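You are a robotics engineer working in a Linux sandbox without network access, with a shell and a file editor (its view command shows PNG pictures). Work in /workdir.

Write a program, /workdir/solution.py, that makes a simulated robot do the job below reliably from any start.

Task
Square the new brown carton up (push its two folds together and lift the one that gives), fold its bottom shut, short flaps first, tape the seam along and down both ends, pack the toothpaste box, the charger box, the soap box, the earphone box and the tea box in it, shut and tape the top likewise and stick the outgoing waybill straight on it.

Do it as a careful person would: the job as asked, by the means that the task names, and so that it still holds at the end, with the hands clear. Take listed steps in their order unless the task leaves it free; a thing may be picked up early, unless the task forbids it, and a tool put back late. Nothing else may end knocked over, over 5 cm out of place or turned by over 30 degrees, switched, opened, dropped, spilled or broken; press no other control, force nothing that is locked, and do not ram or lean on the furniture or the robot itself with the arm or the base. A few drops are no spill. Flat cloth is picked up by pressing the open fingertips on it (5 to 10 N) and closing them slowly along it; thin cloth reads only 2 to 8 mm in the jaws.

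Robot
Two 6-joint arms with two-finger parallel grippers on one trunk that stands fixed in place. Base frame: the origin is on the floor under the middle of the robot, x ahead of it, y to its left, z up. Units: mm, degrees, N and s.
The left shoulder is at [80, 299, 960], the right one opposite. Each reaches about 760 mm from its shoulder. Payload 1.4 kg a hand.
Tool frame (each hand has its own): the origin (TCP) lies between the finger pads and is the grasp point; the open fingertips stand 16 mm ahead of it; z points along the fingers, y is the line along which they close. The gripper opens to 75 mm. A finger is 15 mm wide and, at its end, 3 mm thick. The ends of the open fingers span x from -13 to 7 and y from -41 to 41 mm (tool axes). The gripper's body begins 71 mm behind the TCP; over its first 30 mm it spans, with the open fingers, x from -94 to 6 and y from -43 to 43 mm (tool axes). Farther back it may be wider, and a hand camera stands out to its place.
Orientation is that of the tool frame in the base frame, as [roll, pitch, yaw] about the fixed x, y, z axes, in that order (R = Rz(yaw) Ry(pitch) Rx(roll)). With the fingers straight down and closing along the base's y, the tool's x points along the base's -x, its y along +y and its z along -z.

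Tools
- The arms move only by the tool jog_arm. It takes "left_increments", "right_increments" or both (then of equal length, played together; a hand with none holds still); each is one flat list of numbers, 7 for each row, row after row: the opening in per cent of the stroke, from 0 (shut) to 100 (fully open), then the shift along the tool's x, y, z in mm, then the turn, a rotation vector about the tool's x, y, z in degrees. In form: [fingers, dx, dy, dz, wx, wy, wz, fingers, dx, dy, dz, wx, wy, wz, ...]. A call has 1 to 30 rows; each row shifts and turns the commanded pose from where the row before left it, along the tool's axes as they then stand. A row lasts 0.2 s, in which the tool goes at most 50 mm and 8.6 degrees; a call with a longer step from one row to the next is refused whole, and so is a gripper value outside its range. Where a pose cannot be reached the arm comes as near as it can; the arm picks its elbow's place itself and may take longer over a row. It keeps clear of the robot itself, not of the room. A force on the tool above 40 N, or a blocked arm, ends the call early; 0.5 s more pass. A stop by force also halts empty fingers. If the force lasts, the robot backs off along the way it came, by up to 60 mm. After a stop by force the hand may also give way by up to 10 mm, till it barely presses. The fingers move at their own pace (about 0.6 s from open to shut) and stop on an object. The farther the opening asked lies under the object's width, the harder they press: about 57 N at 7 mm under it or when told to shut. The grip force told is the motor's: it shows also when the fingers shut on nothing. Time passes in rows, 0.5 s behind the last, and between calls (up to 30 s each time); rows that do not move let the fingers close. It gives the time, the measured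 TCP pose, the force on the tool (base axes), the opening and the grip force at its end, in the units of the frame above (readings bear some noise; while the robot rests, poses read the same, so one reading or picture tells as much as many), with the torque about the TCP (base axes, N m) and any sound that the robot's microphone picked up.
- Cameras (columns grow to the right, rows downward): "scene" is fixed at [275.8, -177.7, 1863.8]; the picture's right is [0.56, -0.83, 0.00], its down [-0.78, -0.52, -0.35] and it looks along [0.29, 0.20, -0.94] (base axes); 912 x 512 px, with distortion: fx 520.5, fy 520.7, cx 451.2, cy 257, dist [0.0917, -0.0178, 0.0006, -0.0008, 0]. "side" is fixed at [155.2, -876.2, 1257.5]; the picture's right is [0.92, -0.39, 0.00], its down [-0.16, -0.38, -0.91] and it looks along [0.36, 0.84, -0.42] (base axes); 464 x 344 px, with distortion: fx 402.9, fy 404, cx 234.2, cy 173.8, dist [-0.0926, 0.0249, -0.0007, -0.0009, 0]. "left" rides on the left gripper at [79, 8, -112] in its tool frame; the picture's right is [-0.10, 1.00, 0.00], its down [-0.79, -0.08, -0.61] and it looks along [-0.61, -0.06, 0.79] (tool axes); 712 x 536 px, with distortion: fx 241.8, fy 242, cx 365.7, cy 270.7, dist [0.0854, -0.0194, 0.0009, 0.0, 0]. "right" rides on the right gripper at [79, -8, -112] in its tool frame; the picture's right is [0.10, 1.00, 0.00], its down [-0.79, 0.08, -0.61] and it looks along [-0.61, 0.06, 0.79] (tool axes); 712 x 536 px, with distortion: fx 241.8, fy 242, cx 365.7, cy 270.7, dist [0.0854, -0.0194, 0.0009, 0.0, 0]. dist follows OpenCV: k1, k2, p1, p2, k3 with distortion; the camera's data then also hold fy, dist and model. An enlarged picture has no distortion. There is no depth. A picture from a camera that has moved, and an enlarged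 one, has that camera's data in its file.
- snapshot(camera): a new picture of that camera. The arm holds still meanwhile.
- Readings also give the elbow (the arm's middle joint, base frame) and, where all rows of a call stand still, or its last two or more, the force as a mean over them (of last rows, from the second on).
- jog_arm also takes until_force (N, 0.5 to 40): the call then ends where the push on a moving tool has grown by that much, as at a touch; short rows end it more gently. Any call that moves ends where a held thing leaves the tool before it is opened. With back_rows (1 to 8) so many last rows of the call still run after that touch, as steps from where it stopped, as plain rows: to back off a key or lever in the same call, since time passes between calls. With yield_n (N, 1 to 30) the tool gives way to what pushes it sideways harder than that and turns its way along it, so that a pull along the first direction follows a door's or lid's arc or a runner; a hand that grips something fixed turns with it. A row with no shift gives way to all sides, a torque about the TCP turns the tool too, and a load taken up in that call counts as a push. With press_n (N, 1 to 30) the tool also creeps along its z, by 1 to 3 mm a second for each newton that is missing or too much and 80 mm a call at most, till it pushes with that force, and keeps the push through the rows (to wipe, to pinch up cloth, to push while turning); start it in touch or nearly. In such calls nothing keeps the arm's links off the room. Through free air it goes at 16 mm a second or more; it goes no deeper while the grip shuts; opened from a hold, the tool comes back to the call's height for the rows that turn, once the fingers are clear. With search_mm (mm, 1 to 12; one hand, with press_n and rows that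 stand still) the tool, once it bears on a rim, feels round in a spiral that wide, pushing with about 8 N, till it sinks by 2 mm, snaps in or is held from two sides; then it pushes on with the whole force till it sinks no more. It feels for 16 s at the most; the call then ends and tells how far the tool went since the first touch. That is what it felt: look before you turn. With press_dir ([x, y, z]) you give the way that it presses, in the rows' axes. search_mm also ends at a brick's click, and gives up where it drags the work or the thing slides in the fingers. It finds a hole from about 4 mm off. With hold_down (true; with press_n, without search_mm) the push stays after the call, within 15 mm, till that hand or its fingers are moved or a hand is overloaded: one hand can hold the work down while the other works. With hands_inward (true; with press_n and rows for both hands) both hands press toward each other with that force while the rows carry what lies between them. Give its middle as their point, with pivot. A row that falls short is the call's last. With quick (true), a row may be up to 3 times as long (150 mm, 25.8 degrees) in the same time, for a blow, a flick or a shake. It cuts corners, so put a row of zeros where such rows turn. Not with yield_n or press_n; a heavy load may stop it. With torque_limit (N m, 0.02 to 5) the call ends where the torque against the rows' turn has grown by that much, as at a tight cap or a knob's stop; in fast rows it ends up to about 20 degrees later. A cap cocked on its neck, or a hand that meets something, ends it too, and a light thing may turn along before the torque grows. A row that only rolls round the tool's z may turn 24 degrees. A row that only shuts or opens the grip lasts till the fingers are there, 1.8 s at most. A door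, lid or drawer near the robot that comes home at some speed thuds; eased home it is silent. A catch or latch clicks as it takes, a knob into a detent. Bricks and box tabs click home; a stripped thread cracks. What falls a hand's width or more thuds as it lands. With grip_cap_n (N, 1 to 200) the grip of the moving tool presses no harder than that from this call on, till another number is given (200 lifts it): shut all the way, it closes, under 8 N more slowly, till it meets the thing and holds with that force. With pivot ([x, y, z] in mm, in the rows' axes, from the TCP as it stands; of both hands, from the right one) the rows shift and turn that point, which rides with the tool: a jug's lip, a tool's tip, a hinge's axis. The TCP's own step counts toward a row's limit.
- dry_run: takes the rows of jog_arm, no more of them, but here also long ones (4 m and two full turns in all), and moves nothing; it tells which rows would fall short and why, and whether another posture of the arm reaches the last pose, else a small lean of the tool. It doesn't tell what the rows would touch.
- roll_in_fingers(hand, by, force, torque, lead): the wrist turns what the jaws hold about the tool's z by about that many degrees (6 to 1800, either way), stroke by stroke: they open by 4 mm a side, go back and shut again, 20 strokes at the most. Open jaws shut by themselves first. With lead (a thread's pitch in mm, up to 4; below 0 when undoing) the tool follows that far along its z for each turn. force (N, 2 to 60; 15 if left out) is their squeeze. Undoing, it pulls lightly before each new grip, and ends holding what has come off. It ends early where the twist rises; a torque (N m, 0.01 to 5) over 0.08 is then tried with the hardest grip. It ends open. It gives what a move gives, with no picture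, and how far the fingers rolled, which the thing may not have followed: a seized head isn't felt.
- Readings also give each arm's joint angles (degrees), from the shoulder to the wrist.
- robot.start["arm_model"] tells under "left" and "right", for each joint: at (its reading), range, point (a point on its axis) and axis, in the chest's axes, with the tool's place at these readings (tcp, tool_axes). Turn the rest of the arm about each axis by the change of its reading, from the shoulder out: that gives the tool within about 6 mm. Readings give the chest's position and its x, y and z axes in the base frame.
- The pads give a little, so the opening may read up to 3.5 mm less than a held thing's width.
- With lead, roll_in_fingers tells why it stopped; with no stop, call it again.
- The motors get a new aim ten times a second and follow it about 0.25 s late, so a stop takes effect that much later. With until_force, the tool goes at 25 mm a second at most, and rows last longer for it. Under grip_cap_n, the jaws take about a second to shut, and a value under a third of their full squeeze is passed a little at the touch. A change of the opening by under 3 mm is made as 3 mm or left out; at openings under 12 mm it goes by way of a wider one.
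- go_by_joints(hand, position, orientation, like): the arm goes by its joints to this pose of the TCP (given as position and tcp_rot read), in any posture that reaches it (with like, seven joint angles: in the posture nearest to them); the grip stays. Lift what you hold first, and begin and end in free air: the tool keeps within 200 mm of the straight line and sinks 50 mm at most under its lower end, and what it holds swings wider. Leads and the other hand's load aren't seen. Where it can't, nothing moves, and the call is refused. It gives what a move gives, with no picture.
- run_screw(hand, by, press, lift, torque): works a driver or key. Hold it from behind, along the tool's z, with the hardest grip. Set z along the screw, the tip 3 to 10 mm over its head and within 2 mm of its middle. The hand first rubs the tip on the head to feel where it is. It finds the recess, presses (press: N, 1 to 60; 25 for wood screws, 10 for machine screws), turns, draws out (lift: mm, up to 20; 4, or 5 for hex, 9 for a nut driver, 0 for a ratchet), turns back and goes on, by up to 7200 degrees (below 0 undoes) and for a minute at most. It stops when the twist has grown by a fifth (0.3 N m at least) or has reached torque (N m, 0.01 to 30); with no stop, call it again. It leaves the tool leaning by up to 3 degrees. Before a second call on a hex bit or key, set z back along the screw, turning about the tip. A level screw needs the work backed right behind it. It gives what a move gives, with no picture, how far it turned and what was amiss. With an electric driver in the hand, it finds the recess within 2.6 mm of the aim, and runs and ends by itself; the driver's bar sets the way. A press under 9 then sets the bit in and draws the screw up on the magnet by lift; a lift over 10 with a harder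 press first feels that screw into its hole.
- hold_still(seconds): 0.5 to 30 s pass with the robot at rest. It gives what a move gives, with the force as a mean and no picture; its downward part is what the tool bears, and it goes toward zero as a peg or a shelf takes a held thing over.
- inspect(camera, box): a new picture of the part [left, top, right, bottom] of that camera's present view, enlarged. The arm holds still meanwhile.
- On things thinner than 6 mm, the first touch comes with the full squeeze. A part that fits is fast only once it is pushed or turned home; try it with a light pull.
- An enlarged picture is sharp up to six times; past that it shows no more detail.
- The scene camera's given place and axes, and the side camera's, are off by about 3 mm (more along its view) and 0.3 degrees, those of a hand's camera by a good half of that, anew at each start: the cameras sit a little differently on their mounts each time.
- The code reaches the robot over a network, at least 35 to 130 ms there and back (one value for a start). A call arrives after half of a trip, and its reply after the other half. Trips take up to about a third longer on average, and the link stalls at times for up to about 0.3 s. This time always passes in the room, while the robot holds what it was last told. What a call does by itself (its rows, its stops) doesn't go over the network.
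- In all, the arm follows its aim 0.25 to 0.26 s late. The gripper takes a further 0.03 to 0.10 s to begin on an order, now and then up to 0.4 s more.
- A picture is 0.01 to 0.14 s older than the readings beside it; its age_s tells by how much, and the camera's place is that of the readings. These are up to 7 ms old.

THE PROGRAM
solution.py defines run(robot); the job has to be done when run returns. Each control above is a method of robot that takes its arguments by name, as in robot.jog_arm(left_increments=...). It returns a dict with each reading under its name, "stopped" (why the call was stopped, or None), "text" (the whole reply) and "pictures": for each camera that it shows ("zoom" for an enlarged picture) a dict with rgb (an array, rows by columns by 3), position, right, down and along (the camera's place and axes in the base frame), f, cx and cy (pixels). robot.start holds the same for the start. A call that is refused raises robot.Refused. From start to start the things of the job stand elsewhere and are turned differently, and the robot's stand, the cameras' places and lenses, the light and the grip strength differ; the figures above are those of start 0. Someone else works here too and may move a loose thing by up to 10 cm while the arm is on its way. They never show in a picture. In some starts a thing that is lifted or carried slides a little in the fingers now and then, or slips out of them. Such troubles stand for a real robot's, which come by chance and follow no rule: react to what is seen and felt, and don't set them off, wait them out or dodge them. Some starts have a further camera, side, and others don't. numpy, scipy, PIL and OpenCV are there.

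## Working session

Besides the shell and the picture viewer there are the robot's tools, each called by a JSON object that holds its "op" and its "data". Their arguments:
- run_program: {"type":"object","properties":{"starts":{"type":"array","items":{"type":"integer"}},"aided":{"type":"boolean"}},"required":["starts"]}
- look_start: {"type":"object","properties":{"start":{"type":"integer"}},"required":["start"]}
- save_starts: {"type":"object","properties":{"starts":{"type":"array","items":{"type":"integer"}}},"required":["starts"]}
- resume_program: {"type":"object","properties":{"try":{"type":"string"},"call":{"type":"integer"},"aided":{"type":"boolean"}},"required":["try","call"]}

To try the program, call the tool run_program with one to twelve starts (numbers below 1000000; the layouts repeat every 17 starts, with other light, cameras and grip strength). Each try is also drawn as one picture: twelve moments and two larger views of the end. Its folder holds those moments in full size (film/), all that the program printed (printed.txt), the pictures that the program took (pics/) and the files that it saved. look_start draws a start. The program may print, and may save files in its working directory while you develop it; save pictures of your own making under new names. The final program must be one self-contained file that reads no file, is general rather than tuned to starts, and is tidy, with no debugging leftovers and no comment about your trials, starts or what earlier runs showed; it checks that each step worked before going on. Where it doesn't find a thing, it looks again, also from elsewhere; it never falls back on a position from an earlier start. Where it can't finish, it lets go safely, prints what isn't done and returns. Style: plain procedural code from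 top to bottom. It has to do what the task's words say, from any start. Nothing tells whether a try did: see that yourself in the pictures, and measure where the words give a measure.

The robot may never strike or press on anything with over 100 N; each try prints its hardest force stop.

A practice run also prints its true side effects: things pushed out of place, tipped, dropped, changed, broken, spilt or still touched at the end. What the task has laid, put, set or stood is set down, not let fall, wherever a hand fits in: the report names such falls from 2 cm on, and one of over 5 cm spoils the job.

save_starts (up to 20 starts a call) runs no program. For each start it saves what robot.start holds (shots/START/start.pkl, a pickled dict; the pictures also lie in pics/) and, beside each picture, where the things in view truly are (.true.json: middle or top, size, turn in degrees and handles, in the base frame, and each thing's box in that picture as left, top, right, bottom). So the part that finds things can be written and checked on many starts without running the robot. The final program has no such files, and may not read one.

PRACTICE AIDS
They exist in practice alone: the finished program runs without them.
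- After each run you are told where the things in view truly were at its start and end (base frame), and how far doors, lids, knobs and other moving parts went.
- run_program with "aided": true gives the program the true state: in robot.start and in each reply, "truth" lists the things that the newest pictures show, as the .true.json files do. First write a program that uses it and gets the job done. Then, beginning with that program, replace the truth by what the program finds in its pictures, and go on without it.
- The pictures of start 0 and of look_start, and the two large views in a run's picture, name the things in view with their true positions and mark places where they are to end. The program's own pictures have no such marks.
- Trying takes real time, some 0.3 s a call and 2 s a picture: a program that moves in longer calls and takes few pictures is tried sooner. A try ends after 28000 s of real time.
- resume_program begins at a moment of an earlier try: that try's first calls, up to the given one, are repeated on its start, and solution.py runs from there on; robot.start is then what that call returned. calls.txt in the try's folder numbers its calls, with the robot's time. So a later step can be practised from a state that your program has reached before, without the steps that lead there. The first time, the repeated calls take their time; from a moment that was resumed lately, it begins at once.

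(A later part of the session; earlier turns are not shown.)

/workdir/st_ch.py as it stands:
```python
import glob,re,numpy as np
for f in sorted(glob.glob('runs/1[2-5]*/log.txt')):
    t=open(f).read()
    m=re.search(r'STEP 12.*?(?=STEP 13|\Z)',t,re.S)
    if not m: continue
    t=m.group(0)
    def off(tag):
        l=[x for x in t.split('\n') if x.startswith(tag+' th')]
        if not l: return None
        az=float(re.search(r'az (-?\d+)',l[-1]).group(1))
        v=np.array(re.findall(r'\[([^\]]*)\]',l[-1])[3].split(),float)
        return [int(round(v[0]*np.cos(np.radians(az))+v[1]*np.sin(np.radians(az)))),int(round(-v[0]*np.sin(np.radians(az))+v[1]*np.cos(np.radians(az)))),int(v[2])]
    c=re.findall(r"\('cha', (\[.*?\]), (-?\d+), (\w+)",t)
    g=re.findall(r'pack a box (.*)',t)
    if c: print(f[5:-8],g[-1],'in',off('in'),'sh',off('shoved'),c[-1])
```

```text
truly, parts that move: new brown carton left bottom flap turns from 90 (shut) to 0 (open) degrees: 0 at the start, -0.5 to 150.1 on the way, 89.7 at the end; new brown carton back bottom flap turns from 90 (shut) to 0 (open) degrees: 0 at the start, -11 to 90.4 on the way, 90 at the end; new brown carton right bottom flap turns from 90 (shut) to 0 (open) degrees: -0 at the start, -0.4 to 150.6 on the way, 89.7 at the end; new brown carton front bottom flap turns from 90 (shut) to 0 (open) degrees: 0 at the start, -0.1 to 90.4 on the way, 90 at the end; new brown carton left wall turns from 90 (shut) to 0 (open) degrees: 2 at the start, 2 to 106 on the way, 87.5 at the end; new brown carton back wall turns from 90 (shut) to 0 (open) degrees: 178 at the start, 45 to 178 on the way, 92.5 at the end; new brown carton right wall turns from 90 (shut) to 0 (open) degrees: 2 at the start, 2 to 135 on the way, 87.5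 at the end; new brown carton left top flap turns from 90 (shut) to 0 (open) degrees: 0 at the start, 0 to 151.1 on the way, 90.6 at the end
STEP 23 have the waybill straight | cuts 1 retries 1 | Done.

start 1001: the program ran to its end; ended at 1644 s after 1388 calls; force stops 0; side effects: none; picture: runs/157_start1001/film.png
truly, at the start (base frame, mm): new brown carton middle [382.0, 56.0, 752.0], turned -83.0 degrees; toothpaste box middle [326.0, 326.0, 767.0], turned -137.0 degrees; new brown carton inside top [338.0, 51.0, 828.0], turned -83.0 degrees; charger box middle [459.0, 268.0, 767.0], turned 134.0 degrees; soap box middle [463.0, 440.0, 765.0], turned 146.0 degrees; earphone box middle [587.0, 210.0, 764.0], turned -173.0 degrees; tea box middle [592.0, 393.0, 770.0], turned 4.0 degrees; outgoing waybill middle [456.0, -478.0, 825.0], turned -85.0 degrees; new brown carton back bottom flap middle [311.0, -103.0, 761.0], turned to 0.0 degrees (shut 90.0, open 0.0); new brown carton front bottom flap middle [294.0, 46.0, 752.0], turned to 0.0 degrees (shut 90.0, open 0.0); new brown carton right bottom flap middle [319.0, -137.0, 754.0], turned to -0.0 degrees (shut 90.0, open 0.0); new brown carton left bottom flap middle [294.0, 81.0, 758.0], turned to 0.0 degrees (shut 90.0, open 0.0); new brown carton back wall middle [400.0, -93.0, 761.0], turned to 178.0 degrees (shut 90.0, open 0.0); new brown carton left wall middle [378.0, 91.0, 758.0], turned to 2.0 degrees (shut 90.0, open 0.0); new brown carton right wall middle [404.0, -128.0, 754.0], turned to 2.0 degrees (shut 90.0, open 0.0); new brown carton left top flap middle [463.0, 101.0, 758.0], turned to 0.0 degrees (shut 90.0, open 0.0)
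truly, at the end (base frame, mm): new brown carton middle [481.0, -9.0, 802.0], turned -129.0 degrees; earphone box middle [357.0, 12.0, 801.0], turned 52.0 degrees; outgoing waybill middle [448.0, 16.0, 855.0], turned -39.0 degrees; door lever middle [89.0, 522.0, 1021.0], turned to -0.0 degrees (shut 0.0, open 40.0); new brown carton back wall middle [359.0, 84.0, 802.0], turned to 91.9 degrees (shut 90.0, open 0.0); blue tape gun middle [438.0, -286.0, 779.0], turned 17.0 degrees; new brown carton back top flap middle [389.0, 60.0, 853.0], turned to 89.6 degrees (shut 90.0, open 0.0); new brown carton right wall middle [350.0, -49.0, 802.0], turned to 88.1 degrees (shut 90.0, open 0.0); new brown carton right top flap middle [373.0, -19.0, 849.0], turned to 90.0 degrees (shut 90.0, open 0.0); new brown carton left top flap middle [468.0, 94.0, 849.0], turned to 90.3 degrees (shut 90.0, open 0.0); new brown carton left wall middle [491.0, 124.0, 802.0], turned to 88.1 degrees (shut 90.0, open 0.0); new brown carton back bottom flap middle [389.0, 60.0, 752.0], turned to 90.0 degrees (shut 90.0, open 0.0); label feeder middle [492.0, -475.0, 787.0], turned -85.0 degrees; new brown carton right bottom flap middle [373.0, -19.0, 755.0], turned to 89.7 degrees (shut 90.0, open 0.0); new brown carton front top flap middle [452.0, 15.0, 853.0], turned to 90.3 degrees (shut 90.0, open 0.0); new brown carton left bottom flap middle [468.0, 94.0, 755.0], turned to 89.7 degrees (shut 90.0, open 0.0)
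truly, parts that move: new brown carton back bottom flap turns from 90 (shut) to 0 (open) degrees: 0 at the start, -11.2 to 90.3 on the way, 90 at the end; new brown carton front bottom flap turns from 90 (shut) to 0 (open) degrees: 0 at the start, 0 to 90.3 on the way, 90 at the end; new brown carton right bottom flap turns from 90 (shut) to 0 (open) degrees: -0 at the start, -0.3 to 147.4 on the way, 89.7 at the end; new brown carton left bottom flap turns from 90 (shut) to 0 (open) degrees: 0 at the start, 0 to 150.1 on the way, 89.7 at the end; new brown carton back wall turns from 90 (shut) to 0 (open) degrees: 178 at the start, 45 to 178 on the way, 91.9 at the end; new brown carton left wall turns from 90 (shut) to 0 (open) degrees: 2 at the start, 2 to 107.4 on the way, 88.1 at the end; new brown carton right wall turns from 90 (shut) to 0 (open) degrees: 2 at the start, 2 to 135 on the way, 88.1 at the end; new brown carton left top flap turns from 90 (shut) to 0 (open) degrees: 0 at the start, 0 to 150.1 on the way, 90.3 at the end
STEP 23 have the waybill straight | cuts 0 retries 1 | Done.

start 1009: the program ran to its end; ended at 1932 s after 1563 calls; force stops 0; side effects: none; picture: runs/157_start1009/film.png
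truly, at the start (base frame, mm): new brown carton middle [407.0, 63.0, 752.0], turned -73.0 degrees; toothpaste box middle [563.0, 281.0, 767.0], turned -107.0 degrees; new brown carton inside top [364.0, 50.0, 828.0], turned -73.0 degrees; charger box middle [656.0, 434.0, 767.0], turned 131.0 degrees; soap box middle [689.0, 286.0, 765.0], turned 119.0 degrees; earphone box middle [405.0, 430.0, 764.0], turned 159.0 degrees; tea box middle [399.0, 265.0, 770.0], turned -89.0 degrees; outgoing waybill middle [353.0, -494.0, 825.0], turned -83.0 degrees; new brown carton back bottom flap middle [365.0, -106.0, 761.0], turned to 0.0 degrees (shut 90.0, open 0.0); new brown carton front bottom flap middle [322.0, 37.0, 752.0], turned to 0.0 degrees (shut 90.0, open 0.0); new brown carton right bottom flap middle [379.0, -139.0, 754.0], turned to -0.0 degrees (shut 90.0, open 0.0); new brown carton left bottom flap middle [315.0, 72.0, 758.0], turned to 0.0 degrees (shut 90.0, open 0.0); new brown carton back wall middle [450.0, -80.0, 761.0], turned to 178.0 degrees (shut 90.0, open 0.0); new brown carton left wall middle [397.0, 97.0, 758.0], turned to 2.0 degrees (shut 90.0, open 0.0); new brown carton left top flap middle [478.0, 121.0, 758.0], turned to 0.0 degrees (shut 90.0, open 0.0); new brown carton right wall middle [460.0, -114.0, 754.0], turned to 2.0 degrees (shut 90.0, open 0.0)
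truly, at the end (base frame, mm): new brown carton middle [486.0, -10.0, 802.0], turned -124.0 degrees; toothpaste box middle [443.0, -1.0, 774.0], turned 55.0 degrees; new brown carton inside top [423.0, 33.0, 758.0], turned -124.0 degrees; earphone box middle [361.0, 6.0, 801.0], turned -121.0 degrees; outgoing waybill middle [453.0, 14.0, 855.0], turned -33.0 degrees; door lever middle [139.0, 522.0, 1021.0], turned to -0.0 degrees (shut 0.0, open 40.0); new brown carton back wall middle [360.0, 77.0, 802.0], turned to 89.5 degrees (shut 90.0, open 0.0); new brown carton back top flap middle [391.0, 56.0, 853.0], turned to 89.7 degrees (shut 90.0, open 0.0); label feeder middle [389.0, -489.0, 787.0], turned -83.0 degrees; new brown carton right wall middle [360.0, -59.0, 802.0], turned to 90.5 degrees (shut 90.0, open 0.0); new brown carton right top flap middle [382.0, -27.0, 849.0], turned to 90.0 degrees (shut 90.0, open 0.0); new brown carton left top flap middle [464.0, 95.0, 849.0], turned to 90.0 degrees (shut 90.0, open 0.0); blue tape gun middle [479.0, -325.0, 779.0], turned -2.0 degrees; new brown carton left wall middle [486.0, 127.0, 802.0], turned to 90.5 degrees (shut 90.0, open 0.0); new brown carton front top flap middle [455.0, 12.0, 853.0], turned to 90.3 degrees (shut 90.0, open 0.0); new brown carton right bottom flap middle [382.0, -27.0, 755.0], turned to 89.7 degrees (shut 90.0, open 0.0)
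truly, parts that move: new brown carton back bottom flap turns from 90 (shut) to 0 (open) degrees: 0 at the start, -10.5 to 90.4 on the way, 90 at the end; new brown carton front bottom flap turns from 90 (shut) to 0 (open) degrees: 0 at the start, 0 to 90.4 on the way, 90 at the end; new brown carton right bottom flap turns from 90 (shut) to 0 (open) degrees: -0 at the start, -0.7 to 149.3 on the way, 89.7 at the end; new brown carton left bottom flap turns from 90 (shut) to 0 (open) degrees: 0 at the start, 0 to 150.5 on the way, 89.7 at the end; new brown carton back wall turns from 90 (shut) to 0 (open) degrees: 178 at the start, 45 to 178 on the way, 89.5 at the end; new brown carton left wall turns from 90 (shut) to 0 (open) degrees: 2 at the start, 2 to 105.3 on the way, 90.5 at the end; new brown carton left top flap turns from 90 (shut) to 0 (open) degrees: 0 at the start, -1.1 to 138.7 on the way, 90 at the end; new brown carton right wall turns from 90 (shut) to 0 (open) degrees: 2 at the start, 2 to 135 on the way, 90.5 at the end
STEP 23 have the waybill straight | cuts 0 retries 1 | Done.

start 1027: the program ran to its end; ended at 1704 s after 1477 calls; force stops 0; side effects: none; picture: runs/157_start1027/film.png
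truly, at the start (base frame, mm): new brown carton middle [351.0, 118.0, 752.0], turned -98.0 degrees; toothpaste box middle [257.0, 386.0, 767.0], turned 73.0 degrees; new brown carton inside top [307.0, 124.0, 828.0], turned -98.0 degrees; charger box middle [368.0, 294.0, 767.0], turned 155.0 degrees; soap box middle [396.0, 424.0, 765.0], turned -115.0 degrees; earphone box middle [592.0, 277.0, 764.0], turned -49.0 degrees; tea box middle [546.0, 425.0, 770.0], turned 71.0 degrees; outgoing waybill middle [471.0, -422.0, 825.0], turned -103.0 degrees; new brown carton back bottom flap middle [242.0, -18.0, 761.0], turned to 0.0 degrees (shut 90.0, open 0.0); new brown carton back wall middle [330.0, -31.0, 761.0], turned to 178.0 degrees (shut 90.0, open 0.0); new brown carton right bottom flap middle [241.0, -53.0, 754.0], turned to -0.0 degrees (shut 90.0, open 0.0); new brown carton right wall middle [325.0, -66.0, 754.0], turned to 2.0 degrees (shut 90.0, open 0.0); new brown carton front bottom flap middle [263.0, 130.0, 752.0], turned to 0.0 degrees (shut 90.0, open 0.0); new brown carton left bottom flap middle [272.0, 165.0, 758.0], turned to 0.0 degrees (shut 90.0, open 0.0); new brown carton back top flap middle [418.0, -43.0, 761.0], turned to 0.0 degrees (shut 90.0, open 0.0); new brown carton left wall middle [356.0, 153.0, 758.0], turned to 2.0 degrees (shut 90.0, open 0.0)
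truly, at the end (base frame, mm): new brown carton middle [472.0, -10.0, 802.0], turned -133.0 degrees; toothpaste box middle [429.0, 0.0, 774.0], turned -133.0 degrees; earphone box middle [354.0, 22.0, 802.0], turned -133.0 degrees; tea box middle [427.0, 6.0, 811.0], turned -133.0 degrees; outgoing waybill middle [440.0, 16.0, 855.0], turned -42.0 degrees; blue tape gun middle [371.0, -251.0, 779.0], turned 7.0 degrees; door lever middle [39.0, 572.0, 1021.0], turned to -0.0 degrees (shut 0.0, open 40.0); new brown carton back wall middle [356.0, 90.0, 802.0], turned to 92.5 degrees (shut 90.0, open 0.0); new brown carton back top flap middle [384.0, 64.0, 853.0], turned to 89.7 degrees (shut 90.0, open 0.0); new brown carton right wall middle [338.0, -41.0, 802.0], turned to 87.5 degrees (shut 90.0, open 0.0); new brown carton right top flap middle [363.0, -13.0, 849.0], turned to 90.0 degrees (shut 90.0, open 0.0); new brown carton left top flap middle [466.0, 93.0, 849.0], turned to 90.0 degrees (shut 90.0, open 0.0); label feeder middle [506.0, -430.0, 787.0], turned -103.0 degrees; new brown carton left wall middle [491.0, 122.0, 802.0], turned to 87.5 degrees (shut 90.0, open 0.0); new brown carton front top flap middle [445.0, 16.0, 853.0], turned to 90.3 degrees (shut 90.0, open 0.0); new brown carton right bottom flap middle [363.0, -13.0, 755.0], turned to 89.7 degrees (shut 90.0, open 0.0)
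truly, parts that move: new brown carton back bottom flap turns from 90 (shut) to 0 (open) degrees: 0 at the start, -12 to 90.3 on the way, 90 at the end; new brown carton back wall turns from 90 (shut) to 0 (open) degrees: 178 at the start, 45 to 178 on the way, 92.5 at the end; new brown carton right bottom flap turns from 90 (shut) to 0 (open) degrees: -0 at the start, -0.3 to 144.6 on the way, 89.7 at the end; new brown carton right wall turns from 90 (shut) to 0 (open) degrees: 2 at the start, 2 to 135 on the way, 87.5 at the end; new brown carton front bottom flap turns from 90 (shut) to 0 (open) degrees: 0 at the start, 0 to 90.3 on the way, 90 at the end; new brown carton left bottom flap turns from 90 (shut) to 0 (open) degrees: 0 at the start, 0 to 148.3 on the way, 89.7 at the end; new brown carton back top flap turns from 90 (shut) to 0 (open) degrees: 0 at the start, -7.4 to 90.3 on the way, 89.7 at the end; new brown carton left wall turns from 90 (shut) to 0 (open) degrees: 2 at the start, 2 to 107.5 on the way, 87.5 at the end
STEP 23 have the waybill straight | cuts 0 retries 2 | Done.

start 1031: the program ran to its end; ended at 1701 s after 1451 calls; force stops 0; side effects: none; picture: runs/157_start1031/film.png
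truly, at the start (base frame, mm): new brown carton middle [408.0, 67.0, 752.0], turned -105.0 degrees; toothpaste box middle [276.0, 359.0, 767.0], turned 95.0 degrees; new brown carton inside top [365.0, 79.0, 828.0], turned -105.0 degrees; charger box middle [364.0, 342.0, 767.0], turned -57.0 degrees; soap box middle [567.0, 417.0, 765.0], turned -71.0 degrees; earphone box middle [491.0, 238.0, 764.0], turned 88.0 degrees; tea box middle [453.0, 465.0, 770.0], turned 150.0 degrees; outgoing waybill middle [359.0, -446.0, 825.0], turned -64.0 degrees; new brown carton back bottom flap middle [283.0, -54.0, 761.0], turned to 0.0 degrees (shut 90.0, open 0.0); new brown carton front bottom flap middle [323.0, 90.0, 752.0], turned to 0.0 degrees (shut 90.0, open 0.0); new brown carton left bottom flap middle [336.0, 123.0, 758.0], turned to 0.0 degrees (shut 90.0, open 0.0); new brown carton back wall middle [369.0, -78.0, 761.0], turned to 178.0 degrees (shut 90.0, open 0.0); new brown carton right wall middle [360.0, -112.0, 754.0], turned to 2.0 degrees (shut 90.0, open 0.0); new brown carton left wall middle [418.0, 101.0, 758.0], turned to 2.0 degrees (shut 90.0, open 0.0); new brown carton back top flap middle [455.0, -101.0, 761.0], turned to 0.0 degrees (shut 90.0, open 0.0); new brown carton front top flap middle [494.0, 44.0, 752.0], turned to 0.0 degrees (shut 90.0, open 0.0)
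truly, at the end (base frame, mm): new brown carton middle [524.0, 33.0, 802.0], turned -121.0 degrees; earphone box middle [396.0, 39.0, 801.0], turned -121.0 degrees; tea box middle [469.0, 40.0, 811.0], turned -122.0 degrees; outgoing waybill middle [488.0, 52.0, 855.0], turned -31.0 degrees; door lever middle [89.0, 572.0, 1021.0], turned to -0.0 degrees (shut 0.0, open 40.0); label feeder middle [391.0, -430.0, 787.0], turned -64.0 degrees; new brown carton back wall middle [392.0, 111.0, 802.0], turned to 90.9 degrees (shut 90.0, open 0.0); new brown carton back top flap middle [424.0, 91.0, 854.0], turned to 89.2 degrees (shut 90.0, open 0.0); new brown carton left top flap middle [497.0, 135.0, 849.0], turned to 90.8 degrees (shut 90.0, open 0.0); blue tape gun middle [473.0, -258.0, 779.0], turned 1.0 degrees; new brown carton right top flap middle [419.0, 9.0, 849.0], turned to 90.0 degrees (shut 90.0, open 0.0); new brown carton left wall middle [516.0, 168.0, 802.0], turned to 89.1 degrees (shut 90.0, open 0.0); new brown carton right wall middle [400.0, -23.0, 802.0], turned to 89.1 degrees (shut 90.0, open 0.0); new brown carton front top flap middle [492.0, 53.0, 853.0], turned to 90.3 degrees (shut 90.0, open 0.0); new brown carton right bottom flap middle [419.0, 9.0, 755.0], turned to 89.7 degrees (shut 90.0, open 0.0)
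truly, parts that move: new brown carton back bottom flap turns from 90 (shut) to 0 (open) degrees: 0 at the start, -10.2 to 90.3 on the way, 90 at the end; new brown carton front bottom flap turns from 90 (shut) to 0 (open) degrees: 0 at the start, 0 to 90.3 on the way, 90 at the end; new brown carton left bottom flap turns from 90 (shut) to 0 (open) degrees: 0 at the start, 0 to 150.9 on the way, 89.7 at the end; new brown carton back wall turns from 90 (shut) to 0 (open) degrees: 178 at the start, 45 to 178 on the way, 90.9 at the end; new brown carton right wall turns from 90 (shut) to 0 (open) degrees: 2 at the start, 2 to 135 on the way, 89.1 at the end; new brown carton left wall turns from 90 (shut) to 0 (open) degrees: 2 at the start, 2 to 107.7 on the way, 89.1 at the end; new brown carton back top flap turns from 90 (shut) to 0 (open) degrees: 0 at the start, -7.8 to 90.3 on the way, 89.2 at the end; new brown carton front top flap turns from 90 (shut) to 0 (open) degrees: 0 at the start, -11 to 90.3 on the way, 90.3 at the end
STEP 23 have the waybill straight | cuts 0 retries 2 | Done.

start 1046: the program ran to its end; ended at 1776 s after 1527 calls; force stops 0; side effects: none; picture: runs/157_start1046/film.png
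truly, at the start (base frame, mm): new brown carton middle [302.0, 110.0, 752.0], turned -77.0 degrees; toothpaste box middle [207.0, 385.0, 767.0], turned 70.0 degrees; new brown carton inside top [259.0, 100.0, 828.0], turned -77.0 degrees; charger box middle [523.0, 171.0, 767.0], turned -101.0 degrees; soap box middle [308.0, 459.0, 765.0], turned -104.0 degrees; earphone box middle [311.0, 332.0, 764.0], turned 179.0 degrees; tea box middle [420.0, 348.0, 770.0], turned 105.0 degrees; outgoing waybill middle [217.0, -445.0, 825.0], turned -86.0 degrees; new brown carton back bottom flap middle [249.0, -56.0, 761.0], turned to 0.0 degrees (shut 90.0, open 0.0); new brown carton back wall middle [335.0, -36.0, 761.0], turned to 178.0 degrees (shut 90.0, open 0.0); new brown carton right bottom flap middle [260.0, -89.0, 754.0], turned to -0.0 degrees (shut 90.0, open 0.0); new brown carton front bottom flap middle [216.0, 90.0, 752.0], turned to 0.0 degrees (shut 90.0, open 0.0); new brown carton back top flap middle [422.0, -17.0, 761.0], turned to 0.0 degrees (shut 90.0, open 0.0); new brown carton left bottom flap middle [212.0, 126.0, 758.0], turned to 0.0 degrees (shut 90.0, open 0.0); new brown carton left wall middle [295.0, 144.0, 758.0], turned to 2.0 degrees (shut 90.0, open 0.0); new brown carton right top flap middle [426.0, -52.0, 754.0], turned to -0.0 degrees (shut 90.0, open 0.0)
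truly, at the end (base frame, mm): new brown carton middle [473.0, -10.0, 802.0], turned -135.0 degrees; earphone box middle [352.0, 28.0, 801.0], turned 46.0 degrees; tea box middle [420.0, 8.0, 811.0], turned -133.0 degrees; outgoing waybill middle [441.0, 17.0, 855.0], turned -44.0 degrees; label feeder middle [253.0, -442.0, 787.0], turned -86.0 degrees; blue tape gun middle [334.0, -271.0, 779.0], turned 1.0 degrees; new brown carton back wall middle [360.0, 94.0, 802.0], turned to 92.6 degrees (shut 90.0, open 0.0); door lever middle [-11.0, 572.0, 1021.0], turned to -0.0 degrees (shut 0.0, open 40.0); new brown carton back top flap middle [387.0, 67.0, 853.0], turned to 89.7 degrees (shut 90.0, open 0.0); new brown carton right wall middle [337.0, -37.0, 802.0], turned to 87.4 degrees (shut 90.0, open 0.0); new brown carton right top flap middle [363.0, -9.0, 849.0], turned to 90.0 degrees (shut 90.0, open 0.0); new brown carton left top flap middle [469.0, 93.0, 849.0], turned to 90.5 degrees (shut 90.0, open 0.0); new brown carton left wall middle [495.0, 122.0, 802.0], turned to 87.4 degrees (shut 90.0, open 0.0); new brown carton front top flap middle [446.0, 17.0, 853.0], turned to 90.3 degrees (shut 90.0, open 0.0); new brown carton right bottom flap middle [363.0, -9.0, 755.0], turned to 89.7 degrees (shut 90.0, open 0.0); folded orange t-shirt middle [348.0, -633.0, 781.0], turned -89.0 degrees
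truly, parts that move: new brown carton back bottom flap turns from 90 (shut) to 0 (open) degrees: 0 at the start, -12.5 to 90.4 on the way, 90 at the end; new brown carton back wall turns from 90 (shut) to 0 (open) degrees: 178 at the start, 45 to 178 on the way, 92.6 at the end; new brown carton right bottom flap turns from 90 (shut) to 0 (open) degrees: -0 at the start, -0.5 to 148.7 on the way, 89.7 at the end; new brown carton front bottom flap turns from 90 (shut) to 0 (open) degrees: 0 at the start, -0.2 to 90.4 on the way, 90 at the end; new brown carton back top flap turns from 90 (shut) to 0 (open) degrees: 0 at the start, -4.3 to 90.4 on the way, 89.7 at the end; new brown carton left bottom flap turns from 90 (shut) to 0 (open) degrees: 0 at the start, -0.1 to 149.4 on the way, 89.7 at the end; new brown carton left wall turns from 90 (shut) to 0 (open) degrees: 2 at the start, 2 to 135 on the way, 87.4 at the end; new brown carton right top flap turns from 90 (shut) to 0 (open) degrees: -0 at the start, -0.1 to 99 on the way, 90 at the end
STEP 23 have the waybill straight | cuts 0 retries 1 | Done.

start 1050: the program ran to its end; ended at 1707 s after 1483 calls; force stops 0; side effects: none; picture: runs/157_start1050/film.png
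truly, at the start (base frame, mm): new brown carton middle [381.0, 122.0, 752.0], turned -77.0 degrees; toothpaste box middle [364.0, 427.0, 767.0], turned -64.0 degrees; new brown carton inside top [338.0, 112.0, 828.0], turned -77.0 degrees; charger box middle [571.0, 468.0, 767.0], turned -26.0 degrees; soap box middle [629.0, 336.0, 765.0], turned -42.0 degrees; earphone box middle [556.0, 224.0, 764.0], turned 77.0 degrees; tea box middle [671.0, 159.0, 770.0], turned -74.0 degrees; outgoing waybill middle [380.0, -427.0, 825.0], turned -78.0 degrees; new brown carton back bottom flap middle [329.0, -44.0, 761.0], turned to 0.0 degrees (shut 90.0, open 0.0); new brown carton right bottom flap middle [341.0, -77.0, 754.0], turned to -0.0 degrees (shut 90.0, open 0.0); new brown carton left bottom flap middle [291.0, 137.0, 758.0], turned to 0.0 degrees (shut 90.0, open 0.0); new brown carton left wall middle [373.0, 156.0, 758.0], turned to 2.0 degrees (shut 90.0, open 0.0); new brown carton back wall middle [415.0, -24.0, 761.0], turned to 178.0 degrees (shut 90.0, open 0.0); new brown carton front bottom flap middle [295.0, 102.0, 752.0], turned to 0.0 degrees (shut 90.0, open 0.0); new brown carton right wall middle [423.0, -58.0, 754.0], turned to 2.0 degrees (shut 90.0, open 0.0); new brown carton left top flap middle [456.0, 176.0, 758.0], turned to 0.0 degrees (shut 90.0, open 0.0)
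truly, at the end (base frame, mm): new brown carton middle [481.0, -17.0, 802.0], turned -128.0 degrees; earphone box middle [359.0, 3.0, 801.0], turned 52.0 degrees; tea box middle [433.0, -7.0, 811.0], turned 51.0 degrees; outgoing waybill middle [450.0, 5.0, 855.0], turned -39.0 degrees; door lever middle [139.0, 572.0, 1021.0], turned to -0.0 degrees (shut 0.0, open 40.0); label feeder middle [415.0, -419.0, 787.0], turned -78.0 degrees; new brown carton back wall middle [359.0, 75.0, 802.0], turned to 91.3 degrees (shut 90.0, open 0.0); new brown carton back top flap middle [389.0, 52.0, 853.0], turned to 89.6 degrees (shut 90.0, open 0.0); new brown carton right wall middle [351.0, -59.0, 802.0], turned to 88.7 degrees (shut 90.0, open 0.0); new brown carton right top flap middle [374.0, -28.0, 849.0], turned to 90.0 degrees (shut 90.0, open 0.0); new brown carton left top flap middle [466.0, 86.0, 849.0], turned to 90.0 degrees (shut 90.0, open 0.0); new brown carton left wall middle [489.0, 117.0, 802.0], turned to 88.7 degrees (shut 90.0, open 0.0); blue tape gun middle [506.0, -255.0, 779.0], turned -3.0 degrees; new brown carton right bottom flap middle [374.0, -28.0, 755.0], turned to 89.7 degrees (shut 90.0, open 0.0); new brown carton front top flap middle [451.0, 6.0, 853.0], turned to 90.3 degrees (shut 90.0, open 0.0); new brown carton left bottom flap middle [466.0, 86.0, 755.0], turned to 89.7 degrees (shut 90.0, open 0.0)
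truly, parts that move: new brown carton back bottom flap turns from 90 (shut) to 0 (open) degrees: 0 at the start, -9.6 to 90.3 on the way, 90 at the end; new brown carton right bottom flap turns from 90 (shut) to 0 (open) degrees: -0 at the start, -0.4 to 145.7 on the way, 89.7 at the end; new brown carton left bottom flap turns from 90 (shut) to 0 (open) degrees: 0 at the start, -0.4 to 150 on the way, 89.7 at the end; new brown carton left wall turns from 90 (shut) to 0 (open) degrees: 2 at the start, 2 to 108.3 on the way, 88.7 at the end; new brown carton back wall turns from 90 (shut) to 0 (open) degrees: 178 at the start, 45 to 178 on the way, 91.3 at the end; new brown carton front bottom flap turns from 90 (shut) to 0 (open) degrees: 0 at the start, 0 to 90.3 on the way, 90 at the end; new brown carton right wall turns from 90 (shut) to 0 (open) degrees: 2 at the start, 2 to 135 on the way, 88.7 at the end; new brown carton left top flap turns from 90 (shut) to 0 (open) degrees: 0 at the start, -1.4 to 150.7 on the way, 90 at the end
STEP 23 have the waybill straight | cuts 0 retries 1 | Done.

start 1064: the program ran to its end; ended at 1759 s after 1517 calls; force stops 0; side effects: none; picture: runs/157_start1064/film.png
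truly, at the start (base frame, mm): new brown carton middle [478.0, 118.0, 752.0], turned -89.0 degrees; toothpaste box middle [331.0, 329.0, 767.0], turned -89.0 degrees; new brown carton inside top [433.0, 118.0, 828.0], turned -89.0 degrees; charger box middle [673.0, 205.0, 767.0], turned 64.0 degrees; soap box middle [715.0, 365.0, 765.0], turned 126.0 degrees; earphone box middle [451.0, 366.0, 764.0], turned -98.0 degrees; tea box middle [541.0, 412.0, 770.0], turned -83.0 degrees; outgoing waybill middle [457.0, -440.0, 825.0], turned -91.0 degrees; new brown carton back bottom flap middle [391.0, -33.0, 761.0], turned to 0.0 degrees (shut 90.0, open 0.0); new brown carton right bottom flap middle [395.0, -68.0, 754.0], turned to -0.0 degrees (shut 90.0, open 0.0); new brown carton back wall middle [480.0, -31.0, 761.0], turned to 178.0 degrees (shut 90.0, open 0.0); new brown carton front bottom flap middle [389.0, 117.0, 752.0], turned to 0.0 degrees (shut 90.0, open 0.0); new brown carton right wall middle [480.0, -67.0, 754.0], turned to 2.0 degrees (shut 90.0, open 0.0); new brown carton left bottom flap middle [392.0, 152.0, 758.0], turned to 0.0 degrees (shut 90.0, open 0.0); door lever middle [139.0, 572.0, 1021.0], turned to -0.0 degrees (shut 0.0, open 40.0); new brown carton left wall middle [477.0, 154.0, 758.0], turned to 2.0 degrees (shut 90.0, open 0.0)
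truly, at the end (base frame, mm): new brown carton middle [487.0, -9.0, 802.0], turned -126.0 degrees; earphone box middle [364.0, 6.0, 801.0], turned 55.0 degrees; tea box middle [437.0, 0.0, 811.0], turned 55.0 degrees; outgoing waybill middle [455.0, 11.0, 855.0], turned -35.0 degrees; door lever middle [139.0, 572.0, 1021.0], turned to -0.0 degrees (shut 0.0, open 40.0); new brown carton back wall middle [360.0, 78.0, 802.0], turned to 91.7 degrees (shut 90.0, open 0.0); new brown carton back top flap middle [391.0, 55.0, 853.0], turned to 89.6 degrees (shut 90.0, open 0.0); new brown carton right wall middle [358.0, -56.0, 802.0], turned to 88.3 degrees (shut 90.0, open 0.0); new brown carton right top flap middle [380.0, -25.0, 849.0], turned to 90.0 degrees (shut 90.0, open 0.0); new brown carton left top flap middle [467.0, 94.0, 849.0], turned to 90.6 degrees (shut 90.0, open 0.0); blue tape gun middle [484.0, -265.0, 779.0], turned 7.0 degrees; label feeder middle [493.0, -441.0, 787.0], turned -91.0 degrees; new brown carton left wall middle [489.0, 125.0, 802.0], turned to 88.3 degrees (shut 90.0, open 0.0); new brown carton back bottom flap middle [391.0, 55.0, 752.0], turned to 90.0 degrees (shut 90.0, open 0.0); new brown carton right bottom flap middle [380.0, -25.0, 755.0], turned to 89.7 degrees (shut 90.0, open 0.0); new brown carton front top flap middle [456.0, 13.0, 853.0], turned to 90.3 degrees (shut 90.0, open 0.0)
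truly, parts that move: new brown carton back bottom flap turns from 90 (shut) to 0 (open) degrees: 0 at the start, -10.4 to 90.3 on the way, 90 at the end; new brown carton right bottom flap turns from 90 (shut) to 0 (open) degrees: -0 at the start, -0.2 to 143.8 on the way, 89.7 at the end; new brown carton back wall turns from 90 (shut) to 0 (open) degrees: 178 at the start, 45 to 178 on the way, 91.7 at the end; new brown carton front bottom flap turns from 90 (shut) to 0 (open) degrees: 0 at the start, -0.1 to 90.4 on the way, 90 at the end; new brown carton right wall turns from 90 (shut) to 0 (open) degrees: 2 at the start, 2 to 135 on the way, 88.3 at the end; new brown carton left bottom flap turns from 90 (shut) to 0 (open) degrees: 0 at the start, 0 to 149.7 on the way, 89.7 at the end; door lever turns from 0 (shut) to 40 (open) degrees: -0 at the start, -0 to -0 on the way, -0 at the end; new brown carton left wall turns from 90 (shut) to 0 (open) degrees: 2 at the start, 2 to 107.2 on the way, 88.3 at the end
STEP 23 have the waybill straight | cuts 0 retries 0 | Done.

start 1077: the program ran to its end; ended at 1916 s after 1590 calls; force stops 0; side effects: none; picture: runs/157_start1077/film.png
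truly, at the start (base frame, mm): new brown carton middle [407.0, 63.0, 752.0], turned -73.0 degrees; toothpaste box middle [563.0, 280.0, 767.0], turned -107.0 degrees; new brown carton inside top [364.0, 50.0, 828.0], turned -73.0 degrees; charger box middle [656.0, 434.0, 767.0], turned 131.0 degrees; soap box middle [689.0, 286.0, 765.0], turned 119.0 degrees; earphone box middle [406.0, 430.0, 764.0], turned 159.0 degrees; tea box middle [399.0, 265.0, 770.0], turned -89.0 degrees; outgoing waybill middle [353.0, -494.0, 825.0], turned -83.0 degrees; new brown carton front bottom flap middle [322.0, 37.0, 752.0], turned to 0.0 degrees (shut 90.0, open 0.0); new brown carton back bottom flap middle [365.0, -106.0, 761.0], turned to 0.0 degrees (shut 90.0, open 0.0); new brown carton left bottom flap middle [315.0, 72.0, 758.0], turned to 0.0 degrees (shut 90.0, open 0.0); new brown carton right bottom flap middle [379.0, -139.0, 754.0], turned to -0.0 degrees (shut 90.0, open 0.0); new brown carton back wall middle [450.0, -81.0, 761.0], turned to 178.0 degrees (shut 90.0, open 0.0); new brown carton left wall middle [397.0, 96.0, 758.0], turned to 2.0 degrees (shut 90.0, open 0.0); door lever middle [139.0, 522.0, 1021.0], turned to -0.0 degrees (shut 0.0, open 40.0); new brown carton right wall middle [460.0, -114.0, 754.0], turned to 2.0 degrees (shut 90.0, open 0.0)
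truly, at the end (base frame, mm): new brown carton middle [480.0, -17.0, 802.0], turned -133.0 degrees; earphone box middle [361.0, 17.0, 801.0], turned -133.0 degrees; tea box middle [425.0, -7.0, 811.0], turned -133.0 degrees; outgoing waybill middle [449.0, 6.0, 855.0], turned -42.0 degrees; door lever middle [139.0, 522.0, 1021.0], turned to -0.0 degrees (shut 0.0, open 40.0); new brown carton back wall middle [364.0, 84.0, 802.0], turned to 91.6 degrees (shut 90.0, open 0.0); new brown carton back top flap middle [392.0, 59.0, 853.0], turned to 89.6 degrees (shut 90.0, open 0.0); label feeder middle [388.0, -490.0, 787.0], turned -83.0 degrees; new brown carton right wall middle [346.0, -48.0, 802.0], turned to 88.4 degrees (shut 90.0, open 0.0); new brown carton right top flap middle [371.0, -20.0, 849.0], turned to 90.0 degrees (shut 90.0, open 0.0); blue tape gun middle [476.0, -329.0, 779.0], turned -3.0 degrees; new brown carton left top flap middle [473.0, 87.0, 849.0], turned to 90.0 degrees (shut 90.0, open 0.0); new brown carton left wall middle [498.0, 116.0, 802.0], turned to 88.4 degrees (shut 90.0, open 0.0); new brown carton right bottom flap middle [371.0, -20.0, 755.0], turned to 89.7 degrees (shut 90.0, open 0.0); new brown carton front top flap middle [452.0, 9.0, 853.0], turned to 90.3 degrees (shut 90.0, open 0.0); door middle [-150.0, 522.0, 999.0], turned to 0.0 degrees (shut 0.0, open 100.0)
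truly, parts that move: new brown carton front bottom flap turns from 90 (shut) to 0 (open) degrees: 0 at the start, -0.2 to 90.3 on the way, 90 at the end; new brown carton back bottom flap turns from 90 (shut) to 0 (open) degrees: 0 at the start, -10.8 to 90.3 on the way, 90 at the end; new brown carton left bottom flap turns from 90 (shut) to 0 (open) degrees: 0 at the start, -0.7 to 149.8 on the way, 89.7 at the end; new brown carton right bottom flap turns from 90 (shut) to 0 (open) degrees: -0 at the start, -0.4 to 148.4 on the way, 89.7 at the end; new brown carton back wall turns from 90 (shut) to 0 (open) degrees: 178 at the start, 45 to 178 on the way, 91.6 at the end; new brown carton left wall turns from 90 (shut) to 0 (open) degrees: 2 at the start, 2 to 108.3 on the way, 88.4 at the end; door lever turns from 0 (shut) to 40 (open) degrees: -0 at the start, -0 to -0 on the way, -0 at the end; new brown carton right wall turns from 90 (shut) to 0 (open) degrees: 2 at the start, 2 to 135 on the way, 88.4 at the end
STEP 23 have the waybill straight | cuts 1 retries 1 | Done.

start 1083: the program ran to its end; ended at 1913 s after 1544 calls; force stops 0; side effects: none; picture: runs/157_start1083/film.png
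truly, at the start (base frame, mm): new brown carton middle [400.0, 10.0, 752.0], turned -90.0 degrees; toothpaste box middle [410.0, 199.0, 767.0], turned -15.0 degrees; new brown carton inside top [355.0, 10.0, 828.0], turned -90.0 degrees; charger box middle [437.0, 389.0, 767.0], turned -44.0 degrees; soap box middle [403.0, 290.0, 765.0], turned 5.0 degrees; earphone box middle [576.0, 178.0, 764.0], turned 97.0 degrees; tea box middle [312.0, 344.0, 770.0], turned -112.0 degrees; outgoing waybill middle [390.0, -505.0, 825.0], turned -90.0 degrees; new brown carton back bottom flap middle [311.0, -140.0, 761.0], turned to 0.0 degrees (shut 90.0, open 0.0); new brown carton front bottom flap middle [311.0, 10.0, 752.0], turned to 0.0 degrees (shut 90.0, open 0.0); new brown carton left bottom flap middle [315.0, 45.0, 758.0], turned to 0.0 degrees (shut 90.0, open 0.0); new brown carton right bottom flap middle [315.0, -175.0, 754.0], turned to -0.0 degrees (shut 90.0, open 0.0); new brown carton back wall middle [400.0, -140.0, 761.0], turned to 178.0 degrees (shut 90.0, open 0.0); new brown carton left wall middle [400.0, 45.0, 758.0], turned to 2.0 degrees (shut 90.0, open 0.0); new brown carton right wall middle [400.0, -175.0, 754.0], turned to 2.0 degrees (shut 90.0, open 0.0); new brown carton left top flap middle [485.0, 45.0, 758.0], turned to 0.0 degrees (shut 90.0, open 0.0)
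truly, at the end (base frame, mm): new brown carton middle [472.0, -17.0, 802.0], turned -134.0 degrees; earphone box middle [352.0, 15.0, 801.0], turned 46.0 degrees; outgoing waybill middle [444.0, 11.0, 855.0], turned -43.0 degrees; door lever middle [89.0, 472.0, 1021.0], turned to -0.0 degrees (shut 0.0, open 40.0); new brown carton back wall middle [361.0, 89.0, 802.0], turned to 90.4 degrees (shut 90.0, open 0.0); new brown carton back top flap middle [388.0, 62.0, 853.0], turned to 89.6 degrees (shut 90.0, open 0.0); blue tape gun middle [435.0, -358.0, 779.0], turned 10.0 degrees; new brown carton right wall middle [339.0, -45.0, 802.0], turned to 89.6 degrees (shut 90.0, open 0.0); new brown carton right top flap middle [365.0, -17.0, 849.0], turned to 90.0 degrees (shut 90.0, open 0.0); new brown carton left top flap middle [467.0, 89.0, 849.0], turned to 90.4 degrees (shut 90.0, open 0.0); label feeder middle [426.0, -505.0, 787.0], turned -90.0 degrees; new brown carton left wall middle [494.0, 117.0, 802.0], turned to 89.6 degrees (shut 90.0, open 0.0); new brown carton front top flap middle [445.0, 10.0, 853.0], turned to 90.3 degrees (shut 90.0, open 0.0); new brown carton right bottom flap middle [365.0, -17.0, 755.0], turned to 89.7 degrees (shut 90.0, open 0.0); new brown carton left bottom flap middle [467.0, 89.0, 755.0], turned to 89.7 degrees (shut 90.0, open 0.0); door middle [-200.0, 472.0, 999.0], turned to 0.0 degrees (shut 0.0, open 100.0)
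truly, parts that move: new brown carton back bottom flap turns from 90 (shut) to 0 (open) degrees: 0 at the start, -9.6 to 90.4 on the way, 90 at the end; new brown carton front bottom flap turns from 90 (shut) to 0 (open) degrees: 0 at the start, 0 to 90.4 on the way, 90 at the end; new brown carton left bottom flap turns from 90 (shut) to 0 (open) degrees: 0 at the start, -0.9 to 149.6 on the way, 89.7 at the end; new brown carton right bottom flap turns from 90 (shut) to 0 (open) degrees: -0 at the start, -0.3 to 146.4 on the way, 89.7 at the end; new brown carton back wall turns from 90 (shut) to 0 (open) degrees: 178 at the start, 45 to 178 on the way, 90.4 at the end; new brown carton left wall turns from 90 (shut) to 0 (open) degrees: 2 at the start, 2 to 109 on the way, 89.6 at the end; new brown carton right wall turns from 90 (shut) to 0 (open) degrees: 2 at the start, 2 to 135 on the way, 89.6 at the end; new brown carton left top flap turns from 90 (shut) to 0 (open) degrees: 0 at the start, -0.9 to 151.1 on the way, 90.4 at the end
STEP 23 have the waybill straight | cuts 0 retries 1 | Done.
```

```bash
cd /workdir && grep -h "^again\|^cut" runs/157_*/log.txt | cut -c1-200; python st_ch.py 2>&1 | tail -15; wc -l src/*.py
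```

```text
cut th 88.0 [416 -65 875] az 145 xz 0 Z [  0   0 100] fl [90 90 90 90] [ 1 -1  1] [-4 -3 -7] give 2 41
again pick
cut th 91.9 [421 -48 802] az 143 xz -0 Z [  0   0 100] fl [90 90 90 90] [ 0  0 -1] [-2 -3 -7] give 10 39
cut th 87.4 [424 -58 875] az 143 xz 1 Z [  0  -1 100] fl [91 91 90 90] [-3 -2 -1] [-3 -1 -6] give 8 41
cut short: 17 stopped in row 6 (right hand): the held thing left the tool; the commanded pose is now the measured one
again: stopped in row 6 (right hand): the held thing left the tool; the commanded pose is now the measured one
cut th 92.5 [428 -31 802] az 139 xz 0 Z [  0   0 100] fl [91 90 90 90] [-1  2  1] [-3  2 -3] give 5 32
again pick
cut th 90.6 [419 -46 875] az 141 xz 0 Z [  0   0 100] fl [90 91 90 90] [ 1 -1  4] [-4 -1 -6] give 5 42
cut th 89.5 [405 -47 802] az 145 xz 0 Z [  0   0 100] fl [90 90 90 90] [1 0 1] [-3 -1 -6] give 9 39
again push
again push
cut th 90.6 [422 -59 875] az 141 xz 0 Z [  0   0 100] fl [91 91 90 90] [0 0 2] [ 0 -1 -7] give 9 43
cut th 89.4 [417 -47 802] az 140 xz -0 Z [ -1   0 100] fl [91 90 90 90] [-1  0 -2] [ 0  0 -7] give 8 37
again push
cut th 87.5 [408 -62 875] az 150 xz 0 Z [  0   0 100] fl [90 90 90 90] [3 0 0] [-1 -5 -6] give 6 39
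again set [ 4. -4. 10.]
cut th 92.5 [420 -35 802] az 142 xz 0 Z [  0   0 100] fl [90 90 90 90] [ 0  0 -1] [-3 -5 -8] give 10 38
cut th 89.1 [407 -76 875] az 142 xz 0 Z [  0   0 100] fl [90 90 90 90] [0 0 4] [-3 -2 -7] give 5 40
again set [ 4. -4.  7.]
cut th 90.9 [414 -56 802] az 142 xz -0 Z [ -1   0 100] fl [91 90 90 90] [-1 -1  0] [-3 -1 -8] give 8 38
again: the carton slides from under the hand that holds it
cut th 87.4 [413 -54 875] az 153 xz 0 Z [  0   0 100] fl [91 90 90 90] [-1  0  0] [-2  1 -5] give 11 41
again pick
cut th 92.5 [419 -28 802] az 145 xz 0 Z [  0   0 100] fl [91 90 90 90] [0 1 1] [-3 -1 -6] give 13 41
cut th 88.7 [423 -49 875] az 142 xz 0 Z [  0  -1 100] fl [90 90 90 90] [ 0 -2  4] [-3 -1 -7] give 5 34
again lower 5
cut th 91.3 [413 -27 802] az 144 xz -0 Z [  0   0 100] fl [90 90 90 90] [-2  0  2] [-3 -2 -6] give 9 38
cut th 88.2 [424 -59 875] az 150 xz 0 Z [  0   0 100] fl [90 90 90 90] [ 1  2 -1] [-2 -1 -6] give 6 41
cut th 91.7 [423 -35 802] az 144 xz -0 Z [ -1   0 100] fl [91 90 90 90] [ 1 -1  1] [-3  0 -7] give 7 38
cut th 88.4 [428 -53 875] az 141 xz 0 Z [  0   0 100] fl [90 90 90 90] [-1  2  0] [-3  1 -7] give 9 43
cut short: 24 stopped in row 5 (left hand): the held thing left the tool; the commanded pose is now the measured one
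again: stopped in row 5 (left hand): the held thing left the tool; the commanded pose is now the measured one
cut th 91.5 [418 -37 802] az 141 xz -0 Z [  0   0 100] fl [90 90 90 90] [-4  0 -1] [-3  2 -9] give 5 41
cut th 89.7 [401 -58 875] az 144 xz 0 Z [  0   0 100] fl [91 90 90 90] [-2  0  0] [-1  0 -4] give 6 37
again lower 4
cut th 90.3 [400 -40 802] az 143 xz 0 Z [  0   0 100] fl [90 90 90 90] [ 1 -1  0] [-3  0 -2] give 9 34
again pick
cut th 89.0 [404 -61 875] az 145 xz 0 Z [  0   0 100] fl [91 90 90 90] [ 2 -1 -1] [-1 -1 -5] give 7 37
cut short: 3 ['left hand out of reach, approached as far as the arm can: row 11 (row 11: joint 4 at its end (1 is at the shoulder); short by 4.0 mm and 1.0 degrees)']
cut th 91.0 [401 -31 802] az 142 xz -0 Z [ -1   0 100] fl [92 90 90 90] [-2  1 -1] [-1 -1 -6] give 8 36
155_start1095 7 (0, 11) in [0, -1, 3] sh [-8, 0, 2] ('[17, 29, 18]', '3', '4')
155_start1105 6 (0, 11) in [-2, -1, 5] sh [-8, 0, 2] ('[19, 30, 17]', '5', '4')
155_start1117 6 (0, 11) in [1, 0, 3] sh [-6, 1, 0] ('[18, 30, 17]', '4', '4')
157_start1001 6 (1, 11) in [-3, -1, 10] sh [-8, 1, 4] ('[16, 29, 17]', '4', '4')
157_start1005 6 (0, 11) in [-2, -1, 9] sh [-10, -1, 3] ('[20, 31, 17]', '2', '4')
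157_start1009 6 (0, 11) in [-6, 1, 11] sh [-4, 0, 5] ('[25, 34, 17]', '3', '4')
157_start1022 6 (0, 11) in [2, 1, 4] sh [-1, -1, -6] ('[22, 28, 17]', '4', '4')
157_start1027 6 (0, 11) in [-3, 0, 3] sh [-7, -1, 8] ('[14, 30, 17]', '6', '4')
157_start1031 6 (1, 11) in [1, 1, 4] sh [-10, 1, 4] ('[19, 33, 17]', '4', '4')
157_start1046 6 (0, 11) in [1, 0, 3] sh [-6, -1, -3] ('[20, 33, 17]', '4', '4')
157_start1050 6 (0, 11) in [-3, 2, 5] sh [-5, 0, -3] ('[24, 29, 17]', '3', '4')
157_start1064 6 (0, 11) in [-2, -1, 7] sh [-8, 2, 3] ('[17, 30, 17]', '3', '4')
157_start1077 6 (0, 11) in [-4, 0, 7] sh [-4, 0, -2] ('[23, 28, 17]', '3', '4')
157_start1083 6 (0, 11) in [-3, 0, 4] sh [-4, -1, -1] ('[21, 30, 17]', '3', '4')
157_start1106 6 (1, 11) in [2, 1, 2] sh [-4, 0, -2] ('[18, 28, 17]', '4', '4')
   108 src/a_base.py
   424 src/b_arm.py
    81 src/c_carton.py
    97 src/c_room.py
   163 src/d_see.py
   379 src/e_find.py
   300 src/g_open.py
   232 src/h_flaps.py
   136 src/i_pick.py
   195 src/j_tape.py
   180 src/k_pack.py
   198 src/l_label.py
    92 src/m_run.py
  2585 total
```

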